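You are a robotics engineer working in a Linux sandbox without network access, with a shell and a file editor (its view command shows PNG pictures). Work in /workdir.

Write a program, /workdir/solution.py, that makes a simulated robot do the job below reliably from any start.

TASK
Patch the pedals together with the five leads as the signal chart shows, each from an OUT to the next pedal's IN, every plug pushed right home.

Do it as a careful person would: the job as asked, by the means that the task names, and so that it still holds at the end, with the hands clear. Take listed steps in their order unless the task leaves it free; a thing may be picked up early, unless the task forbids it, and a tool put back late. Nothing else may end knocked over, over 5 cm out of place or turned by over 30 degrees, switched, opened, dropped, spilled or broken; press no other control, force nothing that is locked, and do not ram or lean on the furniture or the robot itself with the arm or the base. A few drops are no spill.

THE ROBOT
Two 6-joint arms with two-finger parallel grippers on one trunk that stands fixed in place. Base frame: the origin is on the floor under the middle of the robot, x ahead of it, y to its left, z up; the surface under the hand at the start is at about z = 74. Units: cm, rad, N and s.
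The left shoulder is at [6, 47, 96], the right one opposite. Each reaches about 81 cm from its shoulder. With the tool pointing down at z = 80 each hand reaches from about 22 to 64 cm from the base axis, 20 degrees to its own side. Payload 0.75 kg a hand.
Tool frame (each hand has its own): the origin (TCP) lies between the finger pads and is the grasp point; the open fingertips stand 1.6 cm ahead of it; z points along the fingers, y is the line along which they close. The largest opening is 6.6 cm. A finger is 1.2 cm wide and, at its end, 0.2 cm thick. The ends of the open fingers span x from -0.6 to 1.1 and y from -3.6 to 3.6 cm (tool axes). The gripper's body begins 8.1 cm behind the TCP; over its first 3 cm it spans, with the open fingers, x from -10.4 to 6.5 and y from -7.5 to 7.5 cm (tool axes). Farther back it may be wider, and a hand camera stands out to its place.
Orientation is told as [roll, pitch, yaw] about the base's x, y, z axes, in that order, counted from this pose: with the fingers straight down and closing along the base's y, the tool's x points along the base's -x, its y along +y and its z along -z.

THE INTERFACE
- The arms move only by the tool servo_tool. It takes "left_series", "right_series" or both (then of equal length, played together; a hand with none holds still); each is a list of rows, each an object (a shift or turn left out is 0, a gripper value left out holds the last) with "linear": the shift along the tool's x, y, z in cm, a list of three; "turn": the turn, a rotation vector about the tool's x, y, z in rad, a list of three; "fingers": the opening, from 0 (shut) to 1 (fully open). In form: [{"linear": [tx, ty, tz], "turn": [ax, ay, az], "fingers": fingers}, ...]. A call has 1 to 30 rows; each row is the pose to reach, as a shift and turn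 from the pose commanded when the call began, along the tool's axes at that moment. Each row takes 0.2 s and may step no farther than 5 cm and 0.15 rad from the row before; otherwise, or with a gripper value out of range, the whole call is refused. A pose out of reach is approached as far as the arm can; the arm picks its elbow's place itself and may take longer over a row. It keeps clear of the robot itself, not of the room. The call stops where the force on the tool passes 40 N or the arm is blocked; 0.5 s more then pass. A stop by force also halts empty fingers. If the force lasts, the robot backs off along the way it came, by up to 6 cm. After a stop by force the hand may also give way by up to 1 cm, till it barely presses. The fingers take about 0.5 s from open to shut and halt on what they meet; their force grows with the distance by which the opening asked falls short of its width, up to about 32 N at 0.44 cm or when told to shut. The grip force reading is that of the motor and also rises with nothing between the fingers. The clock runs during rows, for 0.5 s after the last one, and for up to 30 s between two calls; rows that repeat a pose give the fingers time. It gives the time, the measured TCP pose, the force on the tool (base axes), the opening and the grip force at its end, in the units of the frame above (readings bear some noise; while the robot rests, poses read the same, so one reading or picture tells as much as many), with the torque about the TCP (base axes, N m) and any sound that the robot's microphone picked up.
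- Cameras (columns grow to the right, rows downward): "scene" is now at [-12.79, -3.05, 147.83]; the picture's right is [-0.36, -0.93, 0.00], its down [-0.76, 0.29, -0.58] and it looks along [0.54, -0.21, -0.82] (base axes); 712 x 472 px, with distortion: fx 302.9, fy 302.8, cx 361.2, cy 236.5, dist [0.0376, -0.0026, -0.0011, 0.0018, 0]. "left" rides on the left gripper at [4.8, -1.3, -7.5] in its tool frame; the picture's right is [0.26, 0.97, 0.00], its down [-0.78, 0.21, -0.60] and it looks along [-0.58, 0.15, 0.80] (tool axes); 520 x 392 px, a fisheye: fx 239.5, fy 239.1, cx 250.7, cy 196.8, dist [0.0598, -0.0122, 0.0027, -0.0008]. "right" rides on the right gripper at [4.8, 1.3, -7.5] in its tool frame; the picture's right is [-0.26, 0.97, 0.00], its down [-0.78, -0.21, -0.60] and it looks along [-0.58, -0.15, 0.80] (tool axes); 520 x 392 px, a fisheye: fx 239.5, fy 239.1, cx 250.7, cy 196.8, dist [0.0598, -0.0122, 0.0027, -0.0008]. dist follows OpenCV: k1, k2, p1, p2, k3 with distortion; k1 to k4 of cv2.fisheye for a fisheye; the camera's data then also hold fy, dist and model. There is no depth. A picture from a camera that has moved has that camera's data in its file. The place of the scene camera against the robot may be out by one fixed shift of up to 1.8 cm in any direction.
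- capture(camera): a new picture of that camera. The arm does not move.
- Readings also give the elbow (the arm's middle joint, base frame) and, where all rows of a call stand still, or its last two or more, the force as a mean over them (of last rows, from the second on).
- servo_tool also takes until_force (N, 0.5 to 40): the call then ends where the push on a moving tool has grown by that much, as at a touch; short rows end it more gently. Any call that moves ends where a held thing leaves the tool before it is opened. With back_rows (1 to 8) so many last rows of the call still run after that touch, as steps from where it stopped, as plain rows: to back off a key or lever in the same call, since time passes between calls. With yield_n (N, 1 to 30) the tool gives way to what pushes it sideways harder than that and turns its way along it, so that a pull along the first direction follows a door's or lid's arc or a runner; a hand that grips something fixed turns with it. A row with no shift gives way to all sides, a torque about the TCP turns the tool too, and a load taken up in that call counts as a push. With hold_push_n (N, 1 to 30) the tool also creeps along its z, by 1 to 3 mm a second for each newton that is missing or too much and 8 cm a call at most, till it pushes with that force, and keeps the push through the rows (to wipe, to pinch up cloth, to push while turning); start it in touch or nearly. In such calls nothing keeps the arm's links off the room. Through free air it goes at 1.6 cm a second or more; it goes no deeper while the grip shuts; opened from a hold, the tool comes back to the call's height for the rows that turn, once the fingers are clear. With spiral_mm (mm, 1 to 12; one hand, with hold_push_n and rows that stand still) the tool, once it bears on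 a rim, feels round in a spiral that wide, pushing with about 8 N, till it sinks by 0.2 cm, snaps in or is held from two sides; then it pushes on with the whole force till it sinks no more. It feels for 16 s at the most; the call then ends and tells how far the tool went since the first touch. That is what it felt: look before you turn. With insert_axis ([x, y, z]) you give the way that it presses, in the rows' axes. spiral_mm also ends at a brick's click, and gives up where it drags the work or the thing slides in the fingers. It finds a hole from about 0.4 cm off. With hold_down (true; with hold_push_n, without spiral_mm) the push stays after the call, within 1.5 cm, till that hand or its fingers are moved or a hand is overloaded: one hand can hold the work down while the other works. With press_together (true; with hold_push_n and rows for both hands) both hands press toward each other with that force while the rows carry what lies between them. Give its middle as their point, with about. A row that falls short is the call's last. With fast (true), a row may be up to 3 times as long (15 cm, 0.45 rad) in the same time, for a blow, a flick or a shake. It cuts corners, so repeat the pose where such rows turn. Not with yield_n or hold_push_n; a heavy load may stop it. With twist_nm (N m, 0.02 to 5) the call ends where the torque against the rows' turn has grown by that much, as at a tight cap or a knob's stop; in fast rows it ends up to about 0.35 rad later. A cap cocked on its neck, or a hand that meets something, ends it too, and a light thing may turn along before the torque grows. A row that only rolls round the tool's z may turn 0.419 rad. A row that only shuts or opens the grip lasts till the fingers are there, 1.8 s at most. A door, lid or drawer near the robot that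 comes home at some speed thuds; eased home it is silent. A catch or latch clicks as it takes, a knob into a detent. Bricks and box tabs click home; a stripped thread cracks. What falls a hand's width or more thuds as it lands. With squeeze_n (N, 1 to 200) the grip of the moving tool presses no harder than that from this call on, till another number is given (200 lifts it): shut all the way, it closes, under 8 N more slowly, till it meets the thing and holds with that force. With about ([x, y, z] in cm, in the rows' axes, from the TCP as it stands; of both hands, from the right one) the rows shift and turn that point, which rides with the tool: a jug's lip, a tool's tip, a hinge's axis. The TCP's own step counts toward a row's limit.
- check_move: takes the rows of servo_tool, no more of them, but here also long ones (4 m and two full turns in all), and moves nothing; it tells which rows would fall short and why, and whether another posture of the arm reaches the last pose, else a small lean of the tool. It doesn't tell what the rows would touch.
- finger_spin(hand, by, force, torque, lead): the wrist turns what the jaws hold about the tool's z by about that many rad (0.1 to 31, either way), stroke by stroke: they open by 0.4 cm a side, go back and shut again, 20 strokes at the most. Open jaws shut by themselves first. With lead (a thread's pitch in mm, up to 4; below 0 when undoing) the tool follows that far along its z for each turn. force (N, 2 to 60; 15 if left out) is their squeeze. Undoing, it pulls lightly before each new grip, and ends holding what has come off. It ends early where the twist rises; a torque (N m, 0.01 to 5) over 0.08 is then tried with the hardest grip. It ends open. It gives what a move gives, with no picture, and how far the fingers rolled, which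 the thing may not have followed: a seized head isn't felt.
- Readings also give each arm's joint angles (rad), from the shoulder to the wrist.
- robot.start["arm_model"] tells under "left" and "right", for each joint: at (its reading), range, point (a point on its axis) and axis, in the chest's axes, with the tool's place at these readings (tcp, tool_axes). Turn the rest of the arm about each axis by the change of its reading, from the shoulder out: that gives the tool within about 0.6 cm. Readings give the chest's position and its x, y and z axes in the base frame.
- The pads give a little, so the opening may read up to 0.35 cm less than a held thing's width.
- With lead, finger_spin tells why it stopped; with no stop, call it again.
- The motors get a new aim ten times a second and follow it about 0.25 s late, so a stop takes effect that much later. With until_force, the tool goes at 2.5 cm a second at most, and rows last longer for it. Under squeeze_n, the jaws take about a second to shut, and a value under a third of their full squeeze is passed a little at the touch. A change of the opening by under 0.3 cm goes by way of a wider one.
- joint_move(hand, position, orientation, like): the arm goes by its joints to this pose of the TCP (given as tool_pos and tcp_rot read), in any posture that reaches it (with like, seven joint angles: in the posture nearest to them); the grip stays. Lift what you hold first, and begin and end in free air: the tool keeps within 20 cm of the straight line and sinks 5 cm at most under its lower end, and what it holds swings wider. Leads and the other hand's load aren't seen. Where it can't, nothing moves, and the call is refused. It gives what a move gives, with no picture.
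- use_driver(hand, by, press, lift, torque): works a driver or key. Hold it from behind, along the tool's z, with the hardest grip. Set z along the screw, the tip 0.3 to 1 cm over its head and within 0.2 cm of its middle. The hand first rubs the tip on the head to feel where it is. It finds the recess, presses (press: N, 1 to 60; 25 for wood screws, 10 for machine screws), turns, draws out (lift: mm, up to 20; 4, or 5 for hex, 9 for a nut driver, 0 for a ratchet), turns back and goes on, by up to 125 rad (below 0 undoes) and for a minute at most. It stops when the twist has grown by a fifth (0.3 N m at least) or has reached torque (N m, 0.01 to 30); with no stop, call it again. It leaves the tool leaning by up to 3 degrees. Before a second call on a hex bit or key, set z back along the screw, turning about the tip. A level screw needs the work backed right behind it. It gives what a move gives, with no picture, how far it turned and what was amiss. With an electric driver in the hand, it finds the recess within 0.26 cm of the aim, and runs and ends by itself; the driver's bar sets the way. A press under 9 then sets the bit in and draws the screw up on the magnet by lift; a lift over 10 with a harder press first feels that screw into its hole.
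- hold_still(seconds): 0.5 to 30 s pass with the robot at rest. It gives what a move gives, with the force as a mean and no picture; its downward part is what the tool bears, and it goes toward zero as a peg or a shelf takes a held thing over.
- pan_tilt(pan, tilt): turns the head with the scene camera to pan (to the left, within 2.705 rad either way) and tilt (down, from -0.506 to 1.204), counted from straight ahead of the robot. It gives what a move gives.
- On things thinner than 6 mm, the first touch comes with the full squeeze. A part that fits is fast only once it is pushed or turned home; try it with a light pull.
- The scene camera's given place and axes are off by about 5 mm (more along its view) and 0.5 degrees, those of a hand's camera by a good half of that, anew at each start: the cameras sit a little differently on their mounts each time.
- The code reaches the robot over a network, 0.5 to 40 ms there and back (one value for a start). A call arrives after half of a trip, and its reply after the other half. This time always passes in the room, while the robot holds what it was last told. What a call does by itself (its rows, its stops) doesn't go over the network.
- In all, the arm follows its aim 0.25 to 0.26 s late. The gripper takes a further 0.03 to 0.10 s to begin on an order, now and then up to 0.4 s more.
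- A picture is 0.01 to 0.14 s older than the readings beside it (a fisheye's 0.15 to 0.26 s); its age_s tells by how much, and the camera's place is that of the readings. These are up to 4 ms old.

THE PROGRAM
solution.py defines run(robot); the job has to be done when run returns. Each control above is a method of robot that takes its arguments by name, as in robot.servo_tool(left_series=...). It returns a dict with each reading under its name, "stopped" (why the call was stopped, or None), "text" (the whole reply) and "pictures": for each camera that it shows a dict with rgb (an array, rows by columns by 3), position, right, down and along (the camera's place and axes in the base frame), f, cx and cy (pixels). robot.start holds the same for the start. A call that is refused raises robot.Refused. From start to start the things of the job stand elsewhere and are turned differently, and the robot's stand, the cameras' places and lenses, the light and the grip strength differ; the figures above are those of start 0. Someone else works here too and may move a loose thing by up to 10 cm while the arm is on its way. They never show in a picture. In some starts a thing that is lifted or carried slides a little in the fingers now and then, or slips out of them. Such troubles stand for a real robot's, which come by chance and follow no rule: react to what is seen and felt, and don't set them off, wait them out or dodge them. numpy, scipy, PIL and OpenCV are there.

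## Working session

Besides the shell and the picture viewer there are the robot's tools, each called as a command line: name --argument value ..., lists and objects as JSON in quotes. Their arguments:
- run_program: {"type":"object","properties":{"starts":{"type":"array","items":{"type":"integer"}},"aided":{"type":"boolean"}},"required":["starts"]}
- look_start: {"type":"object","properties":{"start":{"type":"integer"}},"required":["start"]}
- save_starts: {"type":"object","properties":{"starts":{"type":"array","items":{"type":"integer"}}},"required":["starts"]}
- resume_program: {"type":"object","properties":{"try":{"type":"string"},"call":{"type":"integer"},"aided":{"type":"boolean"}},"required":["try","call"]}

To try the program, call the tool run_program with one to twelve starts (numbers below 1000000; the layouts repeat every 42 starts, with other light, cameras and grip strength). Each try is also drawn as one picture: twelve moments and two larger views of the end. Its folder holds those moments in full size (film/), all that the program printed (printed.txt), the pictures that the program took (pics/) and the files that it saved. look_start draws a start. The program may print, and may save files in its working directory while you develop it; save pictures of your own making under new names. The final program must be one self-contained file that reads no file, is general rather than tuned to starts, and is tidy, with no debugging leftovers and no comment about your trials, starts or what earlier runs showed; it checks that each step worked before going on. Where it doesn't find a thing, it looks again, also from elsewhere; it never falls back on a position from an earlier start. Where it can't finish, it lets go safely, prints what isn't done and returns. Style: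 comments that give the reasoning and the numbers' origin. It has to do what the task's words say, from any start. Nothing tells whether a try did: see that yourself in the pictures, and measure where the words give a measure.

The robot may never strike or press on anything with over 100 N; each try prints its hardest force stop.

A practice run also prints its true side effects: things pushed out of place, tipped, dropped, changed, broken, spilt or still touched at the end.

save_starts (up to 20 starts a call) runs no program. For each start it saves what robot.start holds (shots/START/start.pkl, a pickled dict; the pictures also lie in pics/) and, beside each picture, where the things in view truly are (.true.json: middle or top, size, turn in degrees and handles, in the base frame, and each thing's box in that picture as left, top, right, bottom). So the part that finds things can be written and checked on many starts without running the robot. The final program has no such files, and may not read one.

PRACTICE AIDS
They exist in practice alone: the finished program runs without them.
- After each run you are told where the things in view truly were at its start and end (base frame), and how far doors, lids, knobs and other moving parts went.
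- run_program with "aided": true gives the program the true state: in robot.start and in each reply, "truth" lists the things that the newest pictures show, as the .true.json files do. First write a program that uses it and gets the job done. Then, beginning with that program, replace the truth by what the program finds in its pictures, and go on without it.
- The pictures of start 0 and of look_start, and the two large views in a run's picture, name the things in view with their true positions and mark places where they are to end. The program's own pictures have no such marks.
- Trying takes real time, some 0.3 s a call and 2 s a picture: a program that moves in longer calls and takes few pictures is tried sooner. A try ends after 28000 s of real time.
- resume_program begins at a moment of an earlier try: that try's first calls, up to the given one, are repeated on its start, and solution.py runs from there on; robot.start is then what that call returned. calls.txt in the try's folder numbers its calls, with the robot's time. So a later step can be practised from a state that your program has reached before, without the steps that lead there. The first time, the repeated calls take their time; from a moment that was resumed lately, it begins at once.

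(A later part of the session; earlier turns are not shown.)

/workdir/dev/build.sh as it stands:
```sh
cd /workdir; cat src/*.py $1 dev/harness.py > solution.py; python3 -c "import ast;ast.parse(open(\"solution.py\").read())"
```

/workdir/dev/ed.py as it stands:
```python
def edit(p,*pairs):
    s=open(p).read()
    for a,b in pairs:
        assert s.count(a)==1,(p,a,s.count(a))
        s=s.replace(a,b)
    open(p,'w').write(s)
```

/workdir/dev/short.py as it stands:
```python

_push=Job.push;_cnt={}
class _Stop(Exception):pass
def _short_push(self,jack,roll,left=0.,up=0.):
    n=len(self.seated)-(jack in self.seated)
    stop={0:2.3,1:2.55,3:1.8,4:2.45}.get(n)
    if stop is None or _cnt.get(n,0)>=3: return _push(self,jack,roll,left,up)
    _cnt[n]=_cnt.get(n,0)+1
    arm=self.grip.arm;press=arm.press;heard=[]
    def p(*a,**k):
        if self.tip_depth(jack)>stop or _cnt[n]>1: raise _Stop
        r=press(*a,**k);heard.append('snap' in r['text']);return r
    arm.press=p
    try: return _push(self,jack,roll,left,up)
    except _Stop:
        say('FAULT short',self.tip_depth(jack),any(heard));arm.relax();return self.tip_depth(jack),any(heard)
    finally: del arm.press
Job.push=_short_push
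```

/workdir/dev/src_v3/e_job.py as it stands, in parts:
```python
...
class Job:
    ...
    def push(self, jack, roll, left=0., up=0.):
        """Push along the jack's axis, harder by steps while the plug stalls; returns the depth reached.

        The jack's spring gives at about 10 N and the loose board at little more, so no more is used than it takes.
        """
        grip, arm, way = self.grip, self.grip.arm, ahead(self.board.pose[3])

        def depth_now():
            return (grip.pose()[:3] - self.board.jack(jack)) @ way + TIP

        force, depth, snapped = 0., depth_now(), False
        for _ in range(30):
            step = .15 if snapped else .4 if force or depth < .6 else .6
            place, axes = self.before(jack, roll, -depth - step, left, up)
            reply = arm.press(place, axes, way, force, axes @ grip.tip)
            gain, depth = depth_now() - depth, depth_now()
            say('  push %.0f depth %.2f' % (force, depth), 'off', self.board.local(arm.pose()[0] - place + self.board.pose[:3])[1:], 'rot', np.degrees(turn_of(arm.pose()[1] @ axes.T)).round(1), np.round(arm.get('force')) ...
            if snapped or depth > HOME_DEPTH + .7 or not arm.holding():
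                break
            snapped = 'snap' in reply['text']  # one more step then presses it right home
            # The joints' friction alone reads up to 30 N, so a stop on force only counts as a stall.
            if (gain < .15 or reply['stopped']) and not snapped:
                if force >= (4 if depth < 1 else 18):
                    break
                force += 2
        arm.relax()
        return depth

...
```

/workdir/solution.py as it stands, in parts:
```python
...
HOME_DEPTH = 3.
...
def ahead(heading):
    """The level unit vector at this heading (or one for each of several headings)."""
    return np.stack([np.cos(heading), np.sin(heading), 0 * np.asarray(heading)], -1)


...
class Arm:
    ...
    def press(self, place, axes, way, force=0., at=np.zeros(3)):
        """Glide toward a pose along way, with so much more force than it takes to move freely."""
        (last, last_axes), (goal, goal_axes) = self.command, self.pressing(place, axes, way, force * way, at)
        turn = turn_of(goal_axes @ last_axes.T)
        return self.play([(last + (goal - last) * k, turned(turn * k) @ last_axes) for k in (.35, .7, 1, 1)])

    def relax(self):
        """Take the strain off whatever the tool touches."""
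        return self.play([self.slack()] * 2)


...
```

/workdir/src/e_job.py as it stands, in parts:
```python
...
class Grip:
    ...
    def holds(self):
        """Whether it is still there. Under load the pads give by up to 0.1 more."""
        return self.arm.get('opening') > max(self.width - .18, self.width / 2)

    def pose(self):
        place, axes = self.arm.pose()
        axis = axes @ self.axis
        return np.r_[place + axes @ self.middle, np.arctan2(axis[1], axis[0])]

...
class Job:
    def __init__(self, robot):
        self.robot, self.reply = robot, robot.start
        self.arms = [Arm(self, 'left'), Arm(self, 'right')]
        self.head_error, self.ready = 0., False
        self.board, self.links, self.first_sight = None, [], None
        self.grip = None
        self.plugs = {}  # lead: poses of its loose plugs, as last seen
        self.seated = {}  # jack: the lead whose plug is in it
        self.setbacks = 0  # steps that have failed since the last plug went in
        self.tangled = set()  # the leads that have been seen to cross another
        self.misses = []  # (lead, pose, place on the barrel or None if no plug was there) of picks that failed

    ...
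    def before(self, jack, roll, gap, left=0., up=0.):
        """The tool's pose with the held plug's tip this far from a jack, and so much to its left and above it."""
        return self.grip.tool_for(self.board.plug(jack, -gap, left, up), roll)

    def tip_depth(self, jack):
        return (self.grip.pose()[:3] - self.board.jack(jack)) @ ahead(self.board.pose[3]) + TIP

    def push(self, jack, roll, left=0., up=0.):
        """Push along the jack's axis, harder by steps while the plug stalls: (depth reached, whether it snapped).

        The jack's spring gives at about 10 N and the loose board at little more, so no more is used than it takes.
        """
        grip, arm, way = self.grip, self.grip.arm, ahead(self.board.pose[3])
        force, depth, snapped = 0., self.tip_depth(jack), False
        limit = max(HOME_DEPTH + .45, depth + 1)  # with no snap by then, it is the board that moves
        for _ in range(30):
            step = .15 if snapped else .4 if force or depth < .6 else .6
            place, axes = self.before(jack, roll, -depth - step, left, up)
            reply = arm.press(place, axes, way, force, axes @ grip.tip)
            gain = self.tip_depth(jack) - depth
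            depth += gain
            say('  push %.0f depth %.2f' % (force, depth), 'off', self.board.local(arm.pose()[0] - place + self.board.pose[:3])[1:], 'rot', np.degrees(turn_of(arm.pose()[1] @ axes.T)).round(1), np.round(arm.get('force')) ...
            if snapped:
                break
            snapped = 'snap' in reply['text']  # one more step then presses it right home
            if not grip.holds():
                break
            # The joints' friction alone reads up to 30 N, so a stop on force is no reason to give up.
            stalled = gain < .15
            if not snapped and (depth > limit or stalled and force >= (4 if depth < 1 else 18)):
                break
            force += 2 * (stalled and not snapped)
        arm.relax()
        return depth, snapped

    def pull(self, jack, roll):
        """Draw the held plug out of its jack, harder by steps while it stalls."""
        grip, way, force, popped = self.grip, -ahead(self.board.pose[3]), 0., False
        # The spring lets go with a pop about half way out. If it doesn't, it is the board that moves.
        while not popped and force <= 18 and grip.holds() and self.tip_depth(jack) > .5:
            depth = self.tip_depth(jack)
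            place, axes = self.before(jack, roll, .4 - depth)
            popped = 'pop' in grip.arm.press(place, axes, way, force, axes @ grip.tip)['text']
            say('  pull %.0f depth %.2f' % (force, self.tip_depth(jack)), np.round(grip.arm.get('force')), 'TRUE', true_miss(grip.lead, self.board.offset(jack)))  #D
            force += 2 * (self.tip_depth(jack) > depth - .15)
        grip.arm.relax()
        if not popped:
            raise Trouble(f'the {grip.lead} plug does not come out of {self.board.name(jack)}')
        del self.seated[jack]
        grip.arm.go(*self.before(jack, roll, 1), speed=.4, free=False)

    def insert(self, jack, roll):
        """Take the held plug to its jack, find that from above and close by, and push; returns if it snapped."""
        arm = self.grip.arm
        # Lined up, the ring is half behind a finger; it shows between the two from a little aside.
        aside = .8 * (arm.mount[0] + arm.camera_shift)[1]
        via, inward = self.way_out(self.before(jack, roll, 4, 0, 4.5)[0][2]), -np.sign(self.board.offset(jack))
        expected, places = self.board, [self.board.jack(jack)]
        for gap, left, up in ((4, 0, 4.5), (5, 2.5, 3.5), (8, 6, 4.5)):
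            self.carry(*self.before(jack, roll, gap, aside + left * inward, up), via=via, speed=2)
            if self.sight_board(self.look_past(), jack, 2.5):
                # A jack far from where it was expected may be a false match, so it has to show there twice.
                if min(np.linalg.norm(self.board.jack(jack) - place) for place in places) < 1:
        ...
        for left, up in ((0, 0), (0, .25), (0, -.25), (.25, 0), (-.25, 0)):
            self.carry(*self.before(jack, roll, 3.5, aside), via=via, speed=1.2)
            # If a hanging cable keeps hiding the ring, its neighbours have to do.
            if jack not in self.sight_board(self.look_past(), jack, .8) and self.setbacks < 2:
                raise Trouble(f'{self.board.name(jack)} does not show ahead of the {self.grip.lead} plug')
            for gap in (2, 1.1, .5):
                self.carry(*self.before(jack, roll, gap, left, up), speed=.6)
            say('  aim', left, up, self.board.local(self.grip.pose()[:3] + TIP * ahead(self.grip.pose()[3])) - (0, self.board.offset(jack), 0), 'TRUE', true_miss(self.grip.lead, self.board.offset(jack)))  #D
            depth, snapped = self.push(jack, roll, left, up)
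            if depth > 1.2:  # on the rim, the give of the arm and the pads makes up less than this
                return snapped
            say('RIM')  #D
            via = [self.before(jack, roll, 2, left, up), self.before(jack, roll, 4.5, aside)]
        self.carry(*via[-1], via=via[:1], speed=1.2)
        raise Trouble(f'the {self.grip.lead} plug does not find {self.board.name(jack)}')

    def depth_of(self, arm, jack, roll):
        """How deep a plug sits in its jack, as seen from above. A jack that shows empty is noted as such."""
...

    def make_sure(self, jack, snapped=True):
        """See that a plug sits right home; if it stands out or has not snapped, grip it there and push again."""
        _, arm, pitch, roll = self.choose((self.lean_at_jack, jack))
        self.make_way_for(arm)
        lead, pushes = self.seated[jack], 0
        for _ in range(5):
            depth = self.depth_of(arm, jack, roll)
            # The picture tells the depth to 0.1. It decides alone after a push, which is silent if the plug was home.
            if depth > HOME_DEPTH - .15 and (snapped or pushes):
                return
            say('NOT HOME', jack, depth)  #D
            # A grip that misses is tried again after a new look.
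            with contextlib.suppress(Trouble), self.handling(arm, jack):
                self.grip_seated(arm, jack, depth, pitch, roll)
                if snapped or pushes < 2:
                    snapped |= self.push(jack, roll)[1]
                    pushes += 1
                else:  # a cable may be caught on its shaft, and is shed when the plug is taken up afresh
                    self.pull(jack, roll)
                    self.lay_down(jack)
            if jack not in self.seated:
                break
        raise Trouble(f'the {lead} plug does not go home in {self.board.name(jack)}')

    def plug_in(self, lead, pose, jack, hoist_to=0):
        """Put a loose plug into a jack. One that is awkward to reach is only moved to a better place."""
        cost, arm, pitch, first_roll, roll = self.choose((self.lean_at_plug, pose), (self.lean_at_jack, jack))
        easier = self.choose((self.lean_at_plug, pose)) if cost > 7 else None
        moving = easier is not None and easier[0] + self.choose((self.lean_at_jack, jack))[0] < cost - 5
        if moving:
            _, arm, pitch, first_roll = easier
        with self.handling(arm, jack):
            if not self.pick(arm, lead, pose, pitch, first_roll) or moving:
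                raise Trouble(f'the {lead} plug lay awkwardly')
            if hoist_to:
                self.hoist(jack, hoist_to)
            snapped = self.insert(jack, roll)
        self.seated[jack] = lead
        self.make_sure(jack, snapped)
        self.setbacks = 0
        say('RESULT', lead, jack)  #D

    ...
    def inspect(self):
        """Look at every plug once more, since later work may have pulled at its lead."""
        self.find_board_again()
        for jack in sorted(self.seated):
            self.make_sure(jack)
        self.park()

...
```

```bash
cd /workdir && python3 - <<'E'
exec(open('dev/ed.py').read())
edit('src/e_job.py',
('''        self.setbacks = 0  # steps that have failed since the last plug went in
''','''        self.snapped = set()  # the jacks whose plug has been heard to snap home
        self.setbacks = 0  # steps that have failed since the last plug went in
'''),
('''harder by steps while the plug stalls: (depth reached, whether it snapped).''','''harder by steps while the plug stalls; returns the depth reached.'''),
('''            if snapped:
                break
            snapped = 'snap' in reply['text']  # one more step then presses it right home
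''','''            if snapped:
                break
            snapped = 'snap' in reply['text']  # one more step then presses it right home
            self.snapped.update([jack] * snapped)
'''),
('''        arm.relax()
        return depth, snapped
''','''        arm.relax()
        return depth
'''),
('''        grip, way, force, popped = self.grip, -ahead(self.board.pose[3]), 0., False
        # The spring lets go with a pop about half way out. If it doesn't, it is the board that moves.
        while not popped and force <= 18 and grip.holds() and self.tip_depth(jack) > .5:
            depth = self.tip_depth(jack)
            place, axes = self.before(jack, roll, .4 - depth)
            popped = 'pop' in grip.arm.press(place, axes, way, force, axes @ grip.tip)['text']
''','''        grip, way, force, depth = self.grip, -ahead(self.board.pose[3]), 0., self.tip_depth(jack)
        while depth > .5 and force <= 18 and grip.holds():
            place, axes = self.before(jack, roll, .4 - depth)
            grip.arm.press(place, axes, way, force, axes @ grip.tip)
            gain = depth - self.tip_depth(jack)
            depth -= gain
'''),
('''            force += 2 * (self.tip_depth(jack) > depth - .15)
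        grip.arm.relax()
        if not popped:
''','''            force = 0. if gain > .6 else force + 2 * (gain < .15)  # past the spring it jumps ahead of the step
        grip.arm.relax()
        if depth > .5 or force > 6:  # by then the plug runs freely, unless it is the board that moves
'''),
('''find that from above and close by, and push; returns if it snapped."""
        arm = self.grip.arm
''','''find that from above and close by, and push it in."""
        arm = self.grip.arm
        self.snapped.discard(jack)
'''),
('''            depth, snapped = self.push(jack, roll, left, up)
            if depth > 1.2:  # on the rim, the give of the arm and the pads makes up less than this
                return snapped
''','''            if self.push(jack, roll, left, up) > 1.2:  # on the rim, the arm and the pads give by less than this
                return
'''),
('''    def make_sure(self, jack, snapped=True):''','''    def make_sure(self, jack):'''),
('''            depth = self.depth_of(arm, jack, roll)
            # The picture tells the depth to 0.1. It decides alone after a push, which is silent if the plug was home.
            if depth > HOME_DEPTH - .15 and (snapped or pushes):
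                return
''','''            depth, snapped = self.depth_of(arm, jack, roll), jack in self.snapped
            # The picture tells the depth to 0.1. Without the snap it has to leave no doubt, even after another push.
            if snapped and depth > HOME_DEPTH - .15 or pushes and depth > HOME_DEPTH:
                return
'''),
('''                    snapped |= self.push(jack, roll)[1]
''','''                    self.push(jack, roll)
'''),
('''            snapped = self.insert(jack, roll)
''','''            self.insert(jack, roll)
'''),
('''        self.make_sure(jack, snapped)
''','''        self.make_sure(jack)
'''))
edit('dev/short.py',('return self.tip_depth(jack),any(heard)','return self.tip_depth(jack)'))
E
sh dev/build.sh dev/short.py; python3 -c "import ast;ast.parse(open('solution.py').read())"; sed -n '/def pull/,/def insert/p' src/e_job.py
```

```text
    def pull(self, jack, roll):
        """Draw the held plug out of its jack, harder by steps while it stalls."""
        grip, way, force, depth = self.grip, -ahead(self.board.pose[3]), 0., self.tip_depth(jack)
        while depth > .5 and force <= 18 and grip.holds():
            place, axes = self.before(jack, roll, .4 - depth)
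            grip.arm.press(place, axes, way, force, axes @ grip.tip)
            gain = depth - self.tip_depth(jack)
            depth -= gain
            say('  pull %.0f depth %.2f' % (force, self.tip_depth(jack)), np.round(grip.arm.get('force')), 'TRUE', true_miss(grip.lead, self.board.offset(jack)))  #D
            force = 0. if gain > .6 else force + 2 * (gain < .15)  # past the spring it jumps ahead of the step
        grip.arm.relax()
        if depth > .5 or force > 6:  # by then the plug runs freely, unless it is the board that moves
            raise Trouble(f'the {grip.lead} plug does not come out of {self.board.name(jack)}')
        del self.seated[jack]
        grip.arm.go(*self.before(jack, roll, 1), speed=.4, free=False)

    def insert(self, jack, roll):
```

run_program --starts '[338,347]' --aided true

```text
start 338: the program ran to its end; ended at 1326 s after 816 calls; force stops 0; side effects: none; picture: runs/034_start338/film.png
truly, at the start (base frame, cm): red patch lead middle [23.4, 32.1, 74.3]; red plug middle [35.3, 29.9, 74.6], turned -113.0 degrees; red plug middle [33.2, 25.1, 74.6], turned -113.0 degrees; yellow patch lead middle [24.4, 12.2, 74.3]; yellow plug middle [34.5, 18.8, 74.6], turned -69.0 degrees; yellow plug middle [36.4, 13.9, 74.6], turned -69.0 degrees; blue patch lead middle [28.1, 1.3, 74.4]; blue plug middle [38.9, 7.0, 74.6], turned -74.0 degrees; blue plug middle [40.1, 2.0, 74.6], turned -74.0 degrees; white patch lead middle [33.2, -3.5, 74.5]; white plug middle [44.1, -8.3, 74.6], turned -125.0 degrees; white plug middle [42.0, -11.5, 74.6], turned -120.0 degrees; green patch lead middle [32.6, -27.3, 74.3]; green plug middle [44.6, -26.0, 74.6], turned -96.0 degrees; green plug middle [44.0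, -31.2, 74.6], turned -96.0 degrees; pedalboard middle [57.2, 0.3, 78.5], turned -91.0 degrees
truly, at the end (base frame, cm): red patch lead middle [39.9, 14.2, 77.1]; red plug middle [51.1, 21.5, 78.6], turned -91.0 degrees; red plug middle [50.9, 6.8, 78.6], turned -91.0 degrees; yellow patch lead middle [39.6, 9.8, 77.1]; yellow plug middle [51.0, 16.0, 78.6], turned -91.0 degrees; yellow plug middle [50.8, 3.2, 78.6], turned -91.0 degrees; blue patch lead middle [39.9, 5.3, 76.5]; blue plug middle [51.0, 12.4, 78.6], turned -91.0 degrees; blue plug middle [50.7, -2.4, 78.6], turned -91.0 degrees; white patch lead middle [39.4, -17.9, 76.4]; white plug middle [50.5, -11.6, 78.6], turned -91.0 degrees; white plug middle [50.3, -24.4, 78.6], turned -91.0 degrees; green patch lead middle [39.6, -13.4, 76.7]; green plug middle [50.6, -6.0, 78.6], turned -91.0 degrees; green plug middle [50.4, -20.8, 78.6], turned -91.0 degrees; valve holder middle [41.5, -80.4, 75.3], turned -90.0 degrees
All five leads are patched, and every plug was seen right home.
4 troubles

start 347: the program ran to its end; ended at 1264 s after 806 calls; force stops 4, the hardest at 40 N; side effects: none; picture: runs/034_start347/film.png
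truly, at the start (base frame, cm): red patch lead middle [19.0, 45.3, 74.3]; red plug middle [30.7, 42.3, 74.6], turned -117.0 degrees; red plug middle [28.4, 37.6, 74.6], turned -117.0 degrees; yellow patch lead middle [18.5, 25.8, 74.3]; yellow plug middle [30.3, 28.0, 74.6], turned -92.0 degrees; yellow plug middle [30.2, 22.8, 74.6], turned -92.0 degrees; blue patch lead middle [23.4, 10.3, 74.3]; blue plug middle [34.5, 15.0, 74.6], turned -80.0 degrees; blue plug middle [35.6, 10.0, 74.6], turned -78.0 degrees; white patch lead middle [21.0, 7.9, 74.5]; white plug middle [32.4, 3.6, 74.6], turned -124.0 degrees; white plug middle [29.1, -1.0, 74.6], turned -122.0 degrees; green patch lead middle [22.7, -7.7, 74.3]; green plug middle [34.0, -12.0, 74.6], turned -123.0 degrees; green plug middle [31.1, -16.4, 74.6], turned -123.0 degrees; pedalboard middle [51.3, 17.8, 78.5], turned -93.0 degrees
truly, at the end (base frame, cm): red patch lead middle [35.9, 32.7, 76.7]; red plug middle [47.4, 39.3, 78.6], turned -94.0 degrees; red plug middle [46.3, 24.6, 78.6], turned -94.0 degrees; yellow patch lead middle [35.5, 28.3, 76.4]; yellow plug middle [47.0, 33.7, 78.6], turned -94.0 degrees; yellow plug middle [46.1, 21.0, 78.6], turned -94.0 degrees; blue patch lead middle [35.2, 23.6, 77.0]; blue plug middle [46.7, 30.1, 78.6], turned -94.0 degrees; blue plug middle [45.7, 15.4, 78.6], turned -94.0 degrees; white patch lead middle [34.1, 5.3, 76.5]; white plug middle [45.4, 11.8, 78.6], turned -94.0 degrees; white plug middle [44.4, -3.0, 78.6], turned -94.0 degrees; green patch lead middle [33.3, 0.6, 77.2]; green plug middle [45.0, 6.2, 78.6], turned -94.0 degrees; green plug middle [44.1, -6.6, 78.6], turned -94.0 degrees; valve holder middle [36.5, -70.4, 75.3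], turned -90.0 degrees
All five leads are patched, and every plug was seen right home.
4 troubles
```

```bash
cd /workdir && for s in 338 347; do grep -h "FAULT\|pull\|heard\|TROUBLE\|RESULT\|LAY\|NOT HOME" runs/034_start$s/say.txt | cut -c1-100; echo; done; cp -r src dev/src_v8; sh dev/build.sh
```

```text
71 FAULT short 2.3631399525390013 False
75 NOT HOME 10 2.4
78 FAULT short 2.499915288173338 False
82 NOT HOME 10 2.4
85 FAULT short 2.4746502917302493 False
89 NOT HOME 10 2.4
93   pull 0 depth 2.50 [16.  7. -8.] TRUE d 2.17 l 0.03 v -0.06 yaw 1 tilt 91
94   pull 2 depth 2.49 [21. 11. -9.] TRUE d 2.17 l 0.03 v -0.06 yaw 1 tilt 91
95   pull 4 depth 2.41 [ 16.   4. -10.] TRUE d 2.17 l 0.03 v -0.06 yaw 1 tilt 91
96   pull 6 depth 2.31 [21.  9. -6.] TRUE d 2.07 l 0.03 v 0.00 yaw 1 tilt 90
97   pull 8 depth 1.73 [15.  5. -3.] TRUE d 1.47 l -0.04 v 0.00 yaw 0 tilt 90
98   pull 8 depth 0.93 [14.  7. -2.] TRUE d 0.67 l -0.06 v -0.10 yaw 0 tilt 90
99   pull 0 depth 0.73 [14.  8. -6.] TRUE d 0.47 l 0.04 v -0.16 yaw 0 tilt 91
100   pull 0 depth 0.55 [12.  9. -6.] TRUE d 0.27 l 0.04 v -0.16 yaw 0 tilt 91
101   pull 0 depth 0.25 [13. 10. -6.] TRUE d -0.03 l 0.03 v -0.16 yaw 0 tilt 91
103 LAY DOWN white [ 43.13 -20.87  74.65  -0.03]
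106 TROUBLE the white plug does not go home in ECHO IN
158      | heard: snap
163 RESULT blue 3
205 FAULT short 2.844572656913583 False
210 NOT HOME 6 2.625
213 FAULT short 2.649798175780216 False
217 NOT HOME 6 2.625
220 FAULT short 2.7243599781170227 False
224 NOT HOME 6 2.7250000000000005
228   pull 0 depth 2.76 [20. 19. -9.] TRUE d 2.55 l -0.02 v -0.06 yaw 0 tilt 91
229   pull 2 depth 2.76 [20. 16. -8.] TRUE d 2.55 l -0.06 v 0.00 yaw 1 tilt 90
230   pull 4 depth 2.74 [ 13.   6. -10.] TRUE d 2.55 l -0.06 v 0.00 yaw 1 tilt 90
231   pull 6 depth 2.64 [21. 12. -9.] TRUE d 2.45 l -0.06 v 0.06 yaw 1 tilt 89
232   pull 8 depth 2.43 [25. 17. -8.] TRUE d 2.25 l -0.00 v 0.06 yaw 2 tilt 89
233   pull 8 depth 2.33 [26. 14. -6.] TRUE d 2.15 l -0.07 v 0.06 yaw 1 tilt 89
234   pull 10 depth 1.54 [18. 10. -4.] TRUE d 1.35 l -0.00 v -0.16 yaw -1 tilt 91
235   pull 0 depth 1.47 [17. 17. -8.] TRUE d 1.25 l -0.11 v -0.22 yaw -1 tilt 92
236   pull 2 depth 1.12 [14. 13. -7.] TRUE d 0.95 l -0.11 v -0.22 yaw -1 tilt 92
237   pull 2 depth 0.62 [15. 15. -6.] TRUE d 0.45 l -0.12 v -0.16 yaw -1 tilt 91
238   pull 2 depth -0.05 [14. 15. -7.] TRUE d -0.26 l 0.23 v -0.16 yaw 0 tilt 91
240 LAY DOWN blue [35.73 -2.37 74.65 -0.92]
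243 TROUBLE the blue plug does not go home in DRIVE IN
284      | heard: snap
289 RESULT blue 6
338      | heard: snap
343 RESULT white 11
377 FAULT short 2.085889487623366 False
381 NOT HOME 8 1.9249999999999998
384 FAULT short 2.000223180715454 False
388 NOT HOME 8 1.8750000000000002
391 FAULT short 1.974947663832294 False
395 NOT HOME 8 1.875
399   pull 0 depth 1.88 [17. 14. -8.] TRUE d 1.81 l -0.04 v -0.22 yaw 0 tilt 92
400   pull 2 depth 1.73 [16. 14. -7.] TRUE d 1.61 l -0.04 v -0.22 yaw 0 tilt 92
401   pull 2 depth 1.52 [17. 14. -7.] TRUE d 1.41 l -0.04 v -0.22 yaw 0 tilt 92
402   pull 2 depth 1.34 [16. 16. -6.] TRUE d 1.21 l -0.05 v -0.22 yaw 0 tilt 92
403   pull 2 depth 1.07 [13. 12. -6.] TRUE d 1.01 l -0.05 v -0.16 yaw 0 tilt 91
404   pull 2 depth 0.66 [14. 13. -5.] TRUE d 0.61 l -0.06 v -0.16 yaw 0 tilt 91
405   pull 2 depth 0.09 [13. 15. -5.] TRUE d 0.01 l 0.03 v -0.36 yaw 0 tilt 91
407 LAY DOWN white [ 43.53 -11.92  74.65   0.74]
410 TROUBLE the white plug does not go home in REVERB IN
448      | heard: snap
453 RESULT white 8
491 FAULT short 2.549909341637197 False
495 NOT HOME 5 2.4749999999999996
498 FAULT short 2.575047126110564 False
502 NOT HOME 5 2.4749999999999996
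505 FAULT short 2.5248255403954216 False
509 NOT HOME 5 2.5
513   pull 0 depth 2.51 [ 17. -19. -10.] TRUE d 2.35 l -0.02 v -0.06 yaw 0 tilt 91
514   pull 2 depth 2.51 [ 21. -19. -10.] TRUE d 2.35 l -0.02 v 0.00 yaw 0 tilt 90
515   pull 4 depth 2.48 [ 13.  -8. -10.] TRUE d 2.35 l -0.09 v 0.06 yaw -1 tilt 89
516   pull 6 depth 2.32 [ 16. -11.  -9.] TRUE d 2.25 l -0.03 v 0.06 yaw 0 tilt 89
517   pull 6 depth 2.23 [ 21. -16.  -8.] TRUE d 2.15 l -0.03 v 0.16 yaw 0 tilt 89
518   pull 8 depth 1.60 [14. -8. -5.] TRUE d 1.45 l 0.02 v 0.06 yaw 1 tilt 89
519   pull 0 depth 1.44 [ 14. -17.  -8.] TRUE d 1.35 l -0.04 v 0.06 yaw 0 tilt 89
520   pull 0 depth 1.07 [ 12. -17.  -7.] TRUE d 0.95 l 0.01 v 0.06 yaw 1 tilt 89
521   pull 0 depth 0.68 [ 13. -17.  -7.] TRUE d 0.55 l -0.06 v 0.00 yaw 0 tilt 90
522   pull 0 depth 0.34 [ 13. -15.  -6.] TRUE d 0.25 l 0.00 v 0.10 yaw 1 tilt 90
524 LAY DOWN yellow [43.99  4.43 74.65 -0.02]
527 TROUBLE the yellow plug does not go home in CHORUS OUT
569      | heard: snap
574 RESULT green 10
612      | heard: snap
617 RESULT green 7
655      | heard: snap
660 RESULT yellow 5
699      | heard: snap
704 RESULT yellow 2
742      | heard: snap
747 RESULT red 4
787      | heard: snap
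792 RESULT red 1

69 FAULT short 2.461528563583354 False
73 NOT HOME 7 2.625
76 FAULT short 2.7749753012135745 False
80 NOT HOME 7 2.6
83 FAULT short 2.7248708875090526 False
87 NOT HOME 7 2.575
91   pull 0 depth 2.67 [ 15. -13.  -9.] TRUE d 2.52 l -0.03 v -0.06 yaw -1 tilt 91
92   pull 2 depth 2.66 [ 21. -16. -10.] TRUE d 2.52 l -0.03 v -0.06 yaw -1 tilt 91
93   pull 4 depth 2.59 [16. -9. -9.] TRUE d 2.42 l -0.04 v 0.00 yaw -1 tilt 90
94   pull 6 depth 2.43 [18. -9. -8.] TRUE d 2.32 l -0.05 v 0.00 yaw -1 tilt 90
95   pull 6 depth 2.32 [ 21. -14.  -7.] TRUE d 2.22 l -0.05 v 0.00 yaw -1 tilt 90
96   pull 8 depth 1.64 [13. -7. -4.] TRUE d 1.53 l -0.03 v 0.00 yaw 0 tilt 90
97   pull 0 depth 1.51 [ 14. -12.  -8.] TRUE d 1.43 l -0.03 v 0.00 yaw 0 tilt 90
98   pull 2 depth 1.08 [ 11. -11.  -4.] TRUE d 0.93 l -0.06 v 0.00 yaw 0 tilt 90
99   pull 2 depth 0.62 [ 11. -12.  -6.] TRUE d 0.42 l 0.02 v 0.00 yaw 0 tilt 90
100   pull 2 depth 0.03 [ 11. -12.  -6.] TRUE d -0.07 l -0.17 v -0.20 yaw -1 tilt 90
102 LAY DOWN white [37.39  6.45 74.65 -0.07]
105 TROUBLE the white plug does not go home in DRIVE OUT
155      | heard: snap
160 RESULT white 7
200 FAULT short 2.6060623888131245 False
204 NOT HOME 10 2.525
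207 FAULT short 2.524869870778172 False
211 NOT HOME 10 2.5
214 FAULT short 2.5000904060467968 False
218 NOT HOME 10 2.5
222   pull 0 depth 2.47 [ 18.  20. -10.] TRUE d 2.30 l 0.06 v -0.06 yaw 1 tilt 91
223   pull 2 depth 2.46 [ 19.  20. -10.] TRUE d 2.30 l -0.04 v -0.06 yaw 1 tilt 91
224   pull 4 depth 2.41 [ 18.  14. -11.] TRUE d 2.30 l -0.04 v -0.06 yaw 1 tilt 91
225   pull 6 depth 2.03 [14. 11. -5.] TRUE d 1.90 l 0.03 v 0.00 yaw 1 tilt 90
226   pull 6 depth 1.17 [10. 10. -3.] TRUE d 1.00 l 0.03 v 0.00 yaw 0 tilt 90
227   pull 0 depth 0.72 [ 9. 16. -6.] TRUE d 0.60 l 0.01 v 0.00 yaw 0 tilt 90
228   pull 0 depth 0.25 [ 9. 14. -7.] TRUE d 0.10 l -0.02 v -0.10 yaw 0 tilt 90
230 LAY DOWN white [30.71 -2.34 74.65 -0.94]
233 TROUBLE the white plug does not go home in ECHO IN
272      | heard: snap
277 RESULT white 10
315      | heard: snap
320 RESULT yellow 2
349 FAULT short 1.8314315808177566 False
353 NOT HOME 5 1.825
356 FAULT short 1.900124487012934 False
360 NOT HOME 5 1.8
363 FAULT short 1.924810500264112 False
367 NOT HOME 5 1.8
371   pull 0 depth 1.67 [ 16. -11.  -8.] TRUE d 1.54 l 0.05 v -0.16 yaw 1 tilt 91
372   pull 0 depth 1.48 [ 14. -12. -10.] TRUE d 1.34 l 0.04 v -0.16 yaw 1 tilt 91
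373   pull 0 depth 1.09 [ 10. -10.  -7.] TRUE d 0.94 l 0.02 v -0.16 yaw 1 tilt 91
374   pull 0 depth 0.76 [10. -9. -6.] TRUE d 0.64 l 0.00 v -0.16 yaw 1 tilt 91
375   pull 0 depth 0.41 [ 10. -10.  -6.] TRUE d 0.24 l 0.08 v -0.16 yaw 1 tilt 91
377 LAY DOWN yellow [38.38 26.17 74.65 -0.32]
380 TROUBLE the yellow plug does not go home in CHORUS OUT
417      | heard: snap
422 RESULT yellow 5
463 FAULT short 2.7486560444735706 False
467 NOT HOME 3 2.725
470 FAULT short 2.8749887213021688 False
474 NOT HOME 3 2.7750000000000004
477 FAULT short 2.8995490420790233 False
481 NOT HOME 3 2.7750000000000004
485   pull 0 depth 2.78 [ 19.  -8. -11.] TRUE d 2.56 l -0.05 v -0.06 yaw 0 tilt 91
486   pull 2 depth 2.72 [ 20.  -7. -10.] TRUE d 2.56 l -0.05 v 0.00 yaw 0 tilt 90
487   pull 4 depth 2.54 [ 17.  -5. -11.] TRUE d 2.37 l -0.06 v 0.00 yaw 0 tilt 90
488   pull 4 depth 2.50 [ 20.  -6. -10.] TRUE d 2.37 l -0.06 v 0.00 yaw 0 tilt 90
489   pull 6 depth 2.26 [21. -7. -9.] TRUE d 2.06 l 0.03 v 0.00 yaw 0 tilt 90
490   pull 6 depth 1.80 [14. -6. -5.] TRUE d 1.66 l 0.01 v 0.06 yaw 0 tilt 89
491   pull 6 depth 1.13 [11. -6. -3.] TRUE d 0.96 l -0.03 v 0.00 yaw 0 tilt 90
492   pull 0 depth 0.81 [11. -7. -6.] TRUE d 0.66 l -0.05 v -0.16 yaw 0 tilt 91
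493   pull 0 depth 0.55 [11. -6. -7.] TRUE d 0.36 l -0.06 v -0.06 yaw 0 tilt 91
494   pull 0 depth 0.25 [12. -5. -7.] TRUE d 0.05 l 0.12 v -0.26 yaw 0 tilt 91
496 LAY DOWN blue [33.83 18.94 74.65 -0.06]
499 TROUBLE the blue plug does not go home in FUZZ OUT
545 NOT HOME 4 2.975
551      | heard: snap
556 RESULT red 4
595      | heard: snap
600 RESULT red 1
643      | heard: snap
648 RESULT blue 3
686      | heard: snap
691 RESULT blue 6
733      | heard: snap
738 RESULT green 8
777      | heard: snap
782 RESULT green 11
```

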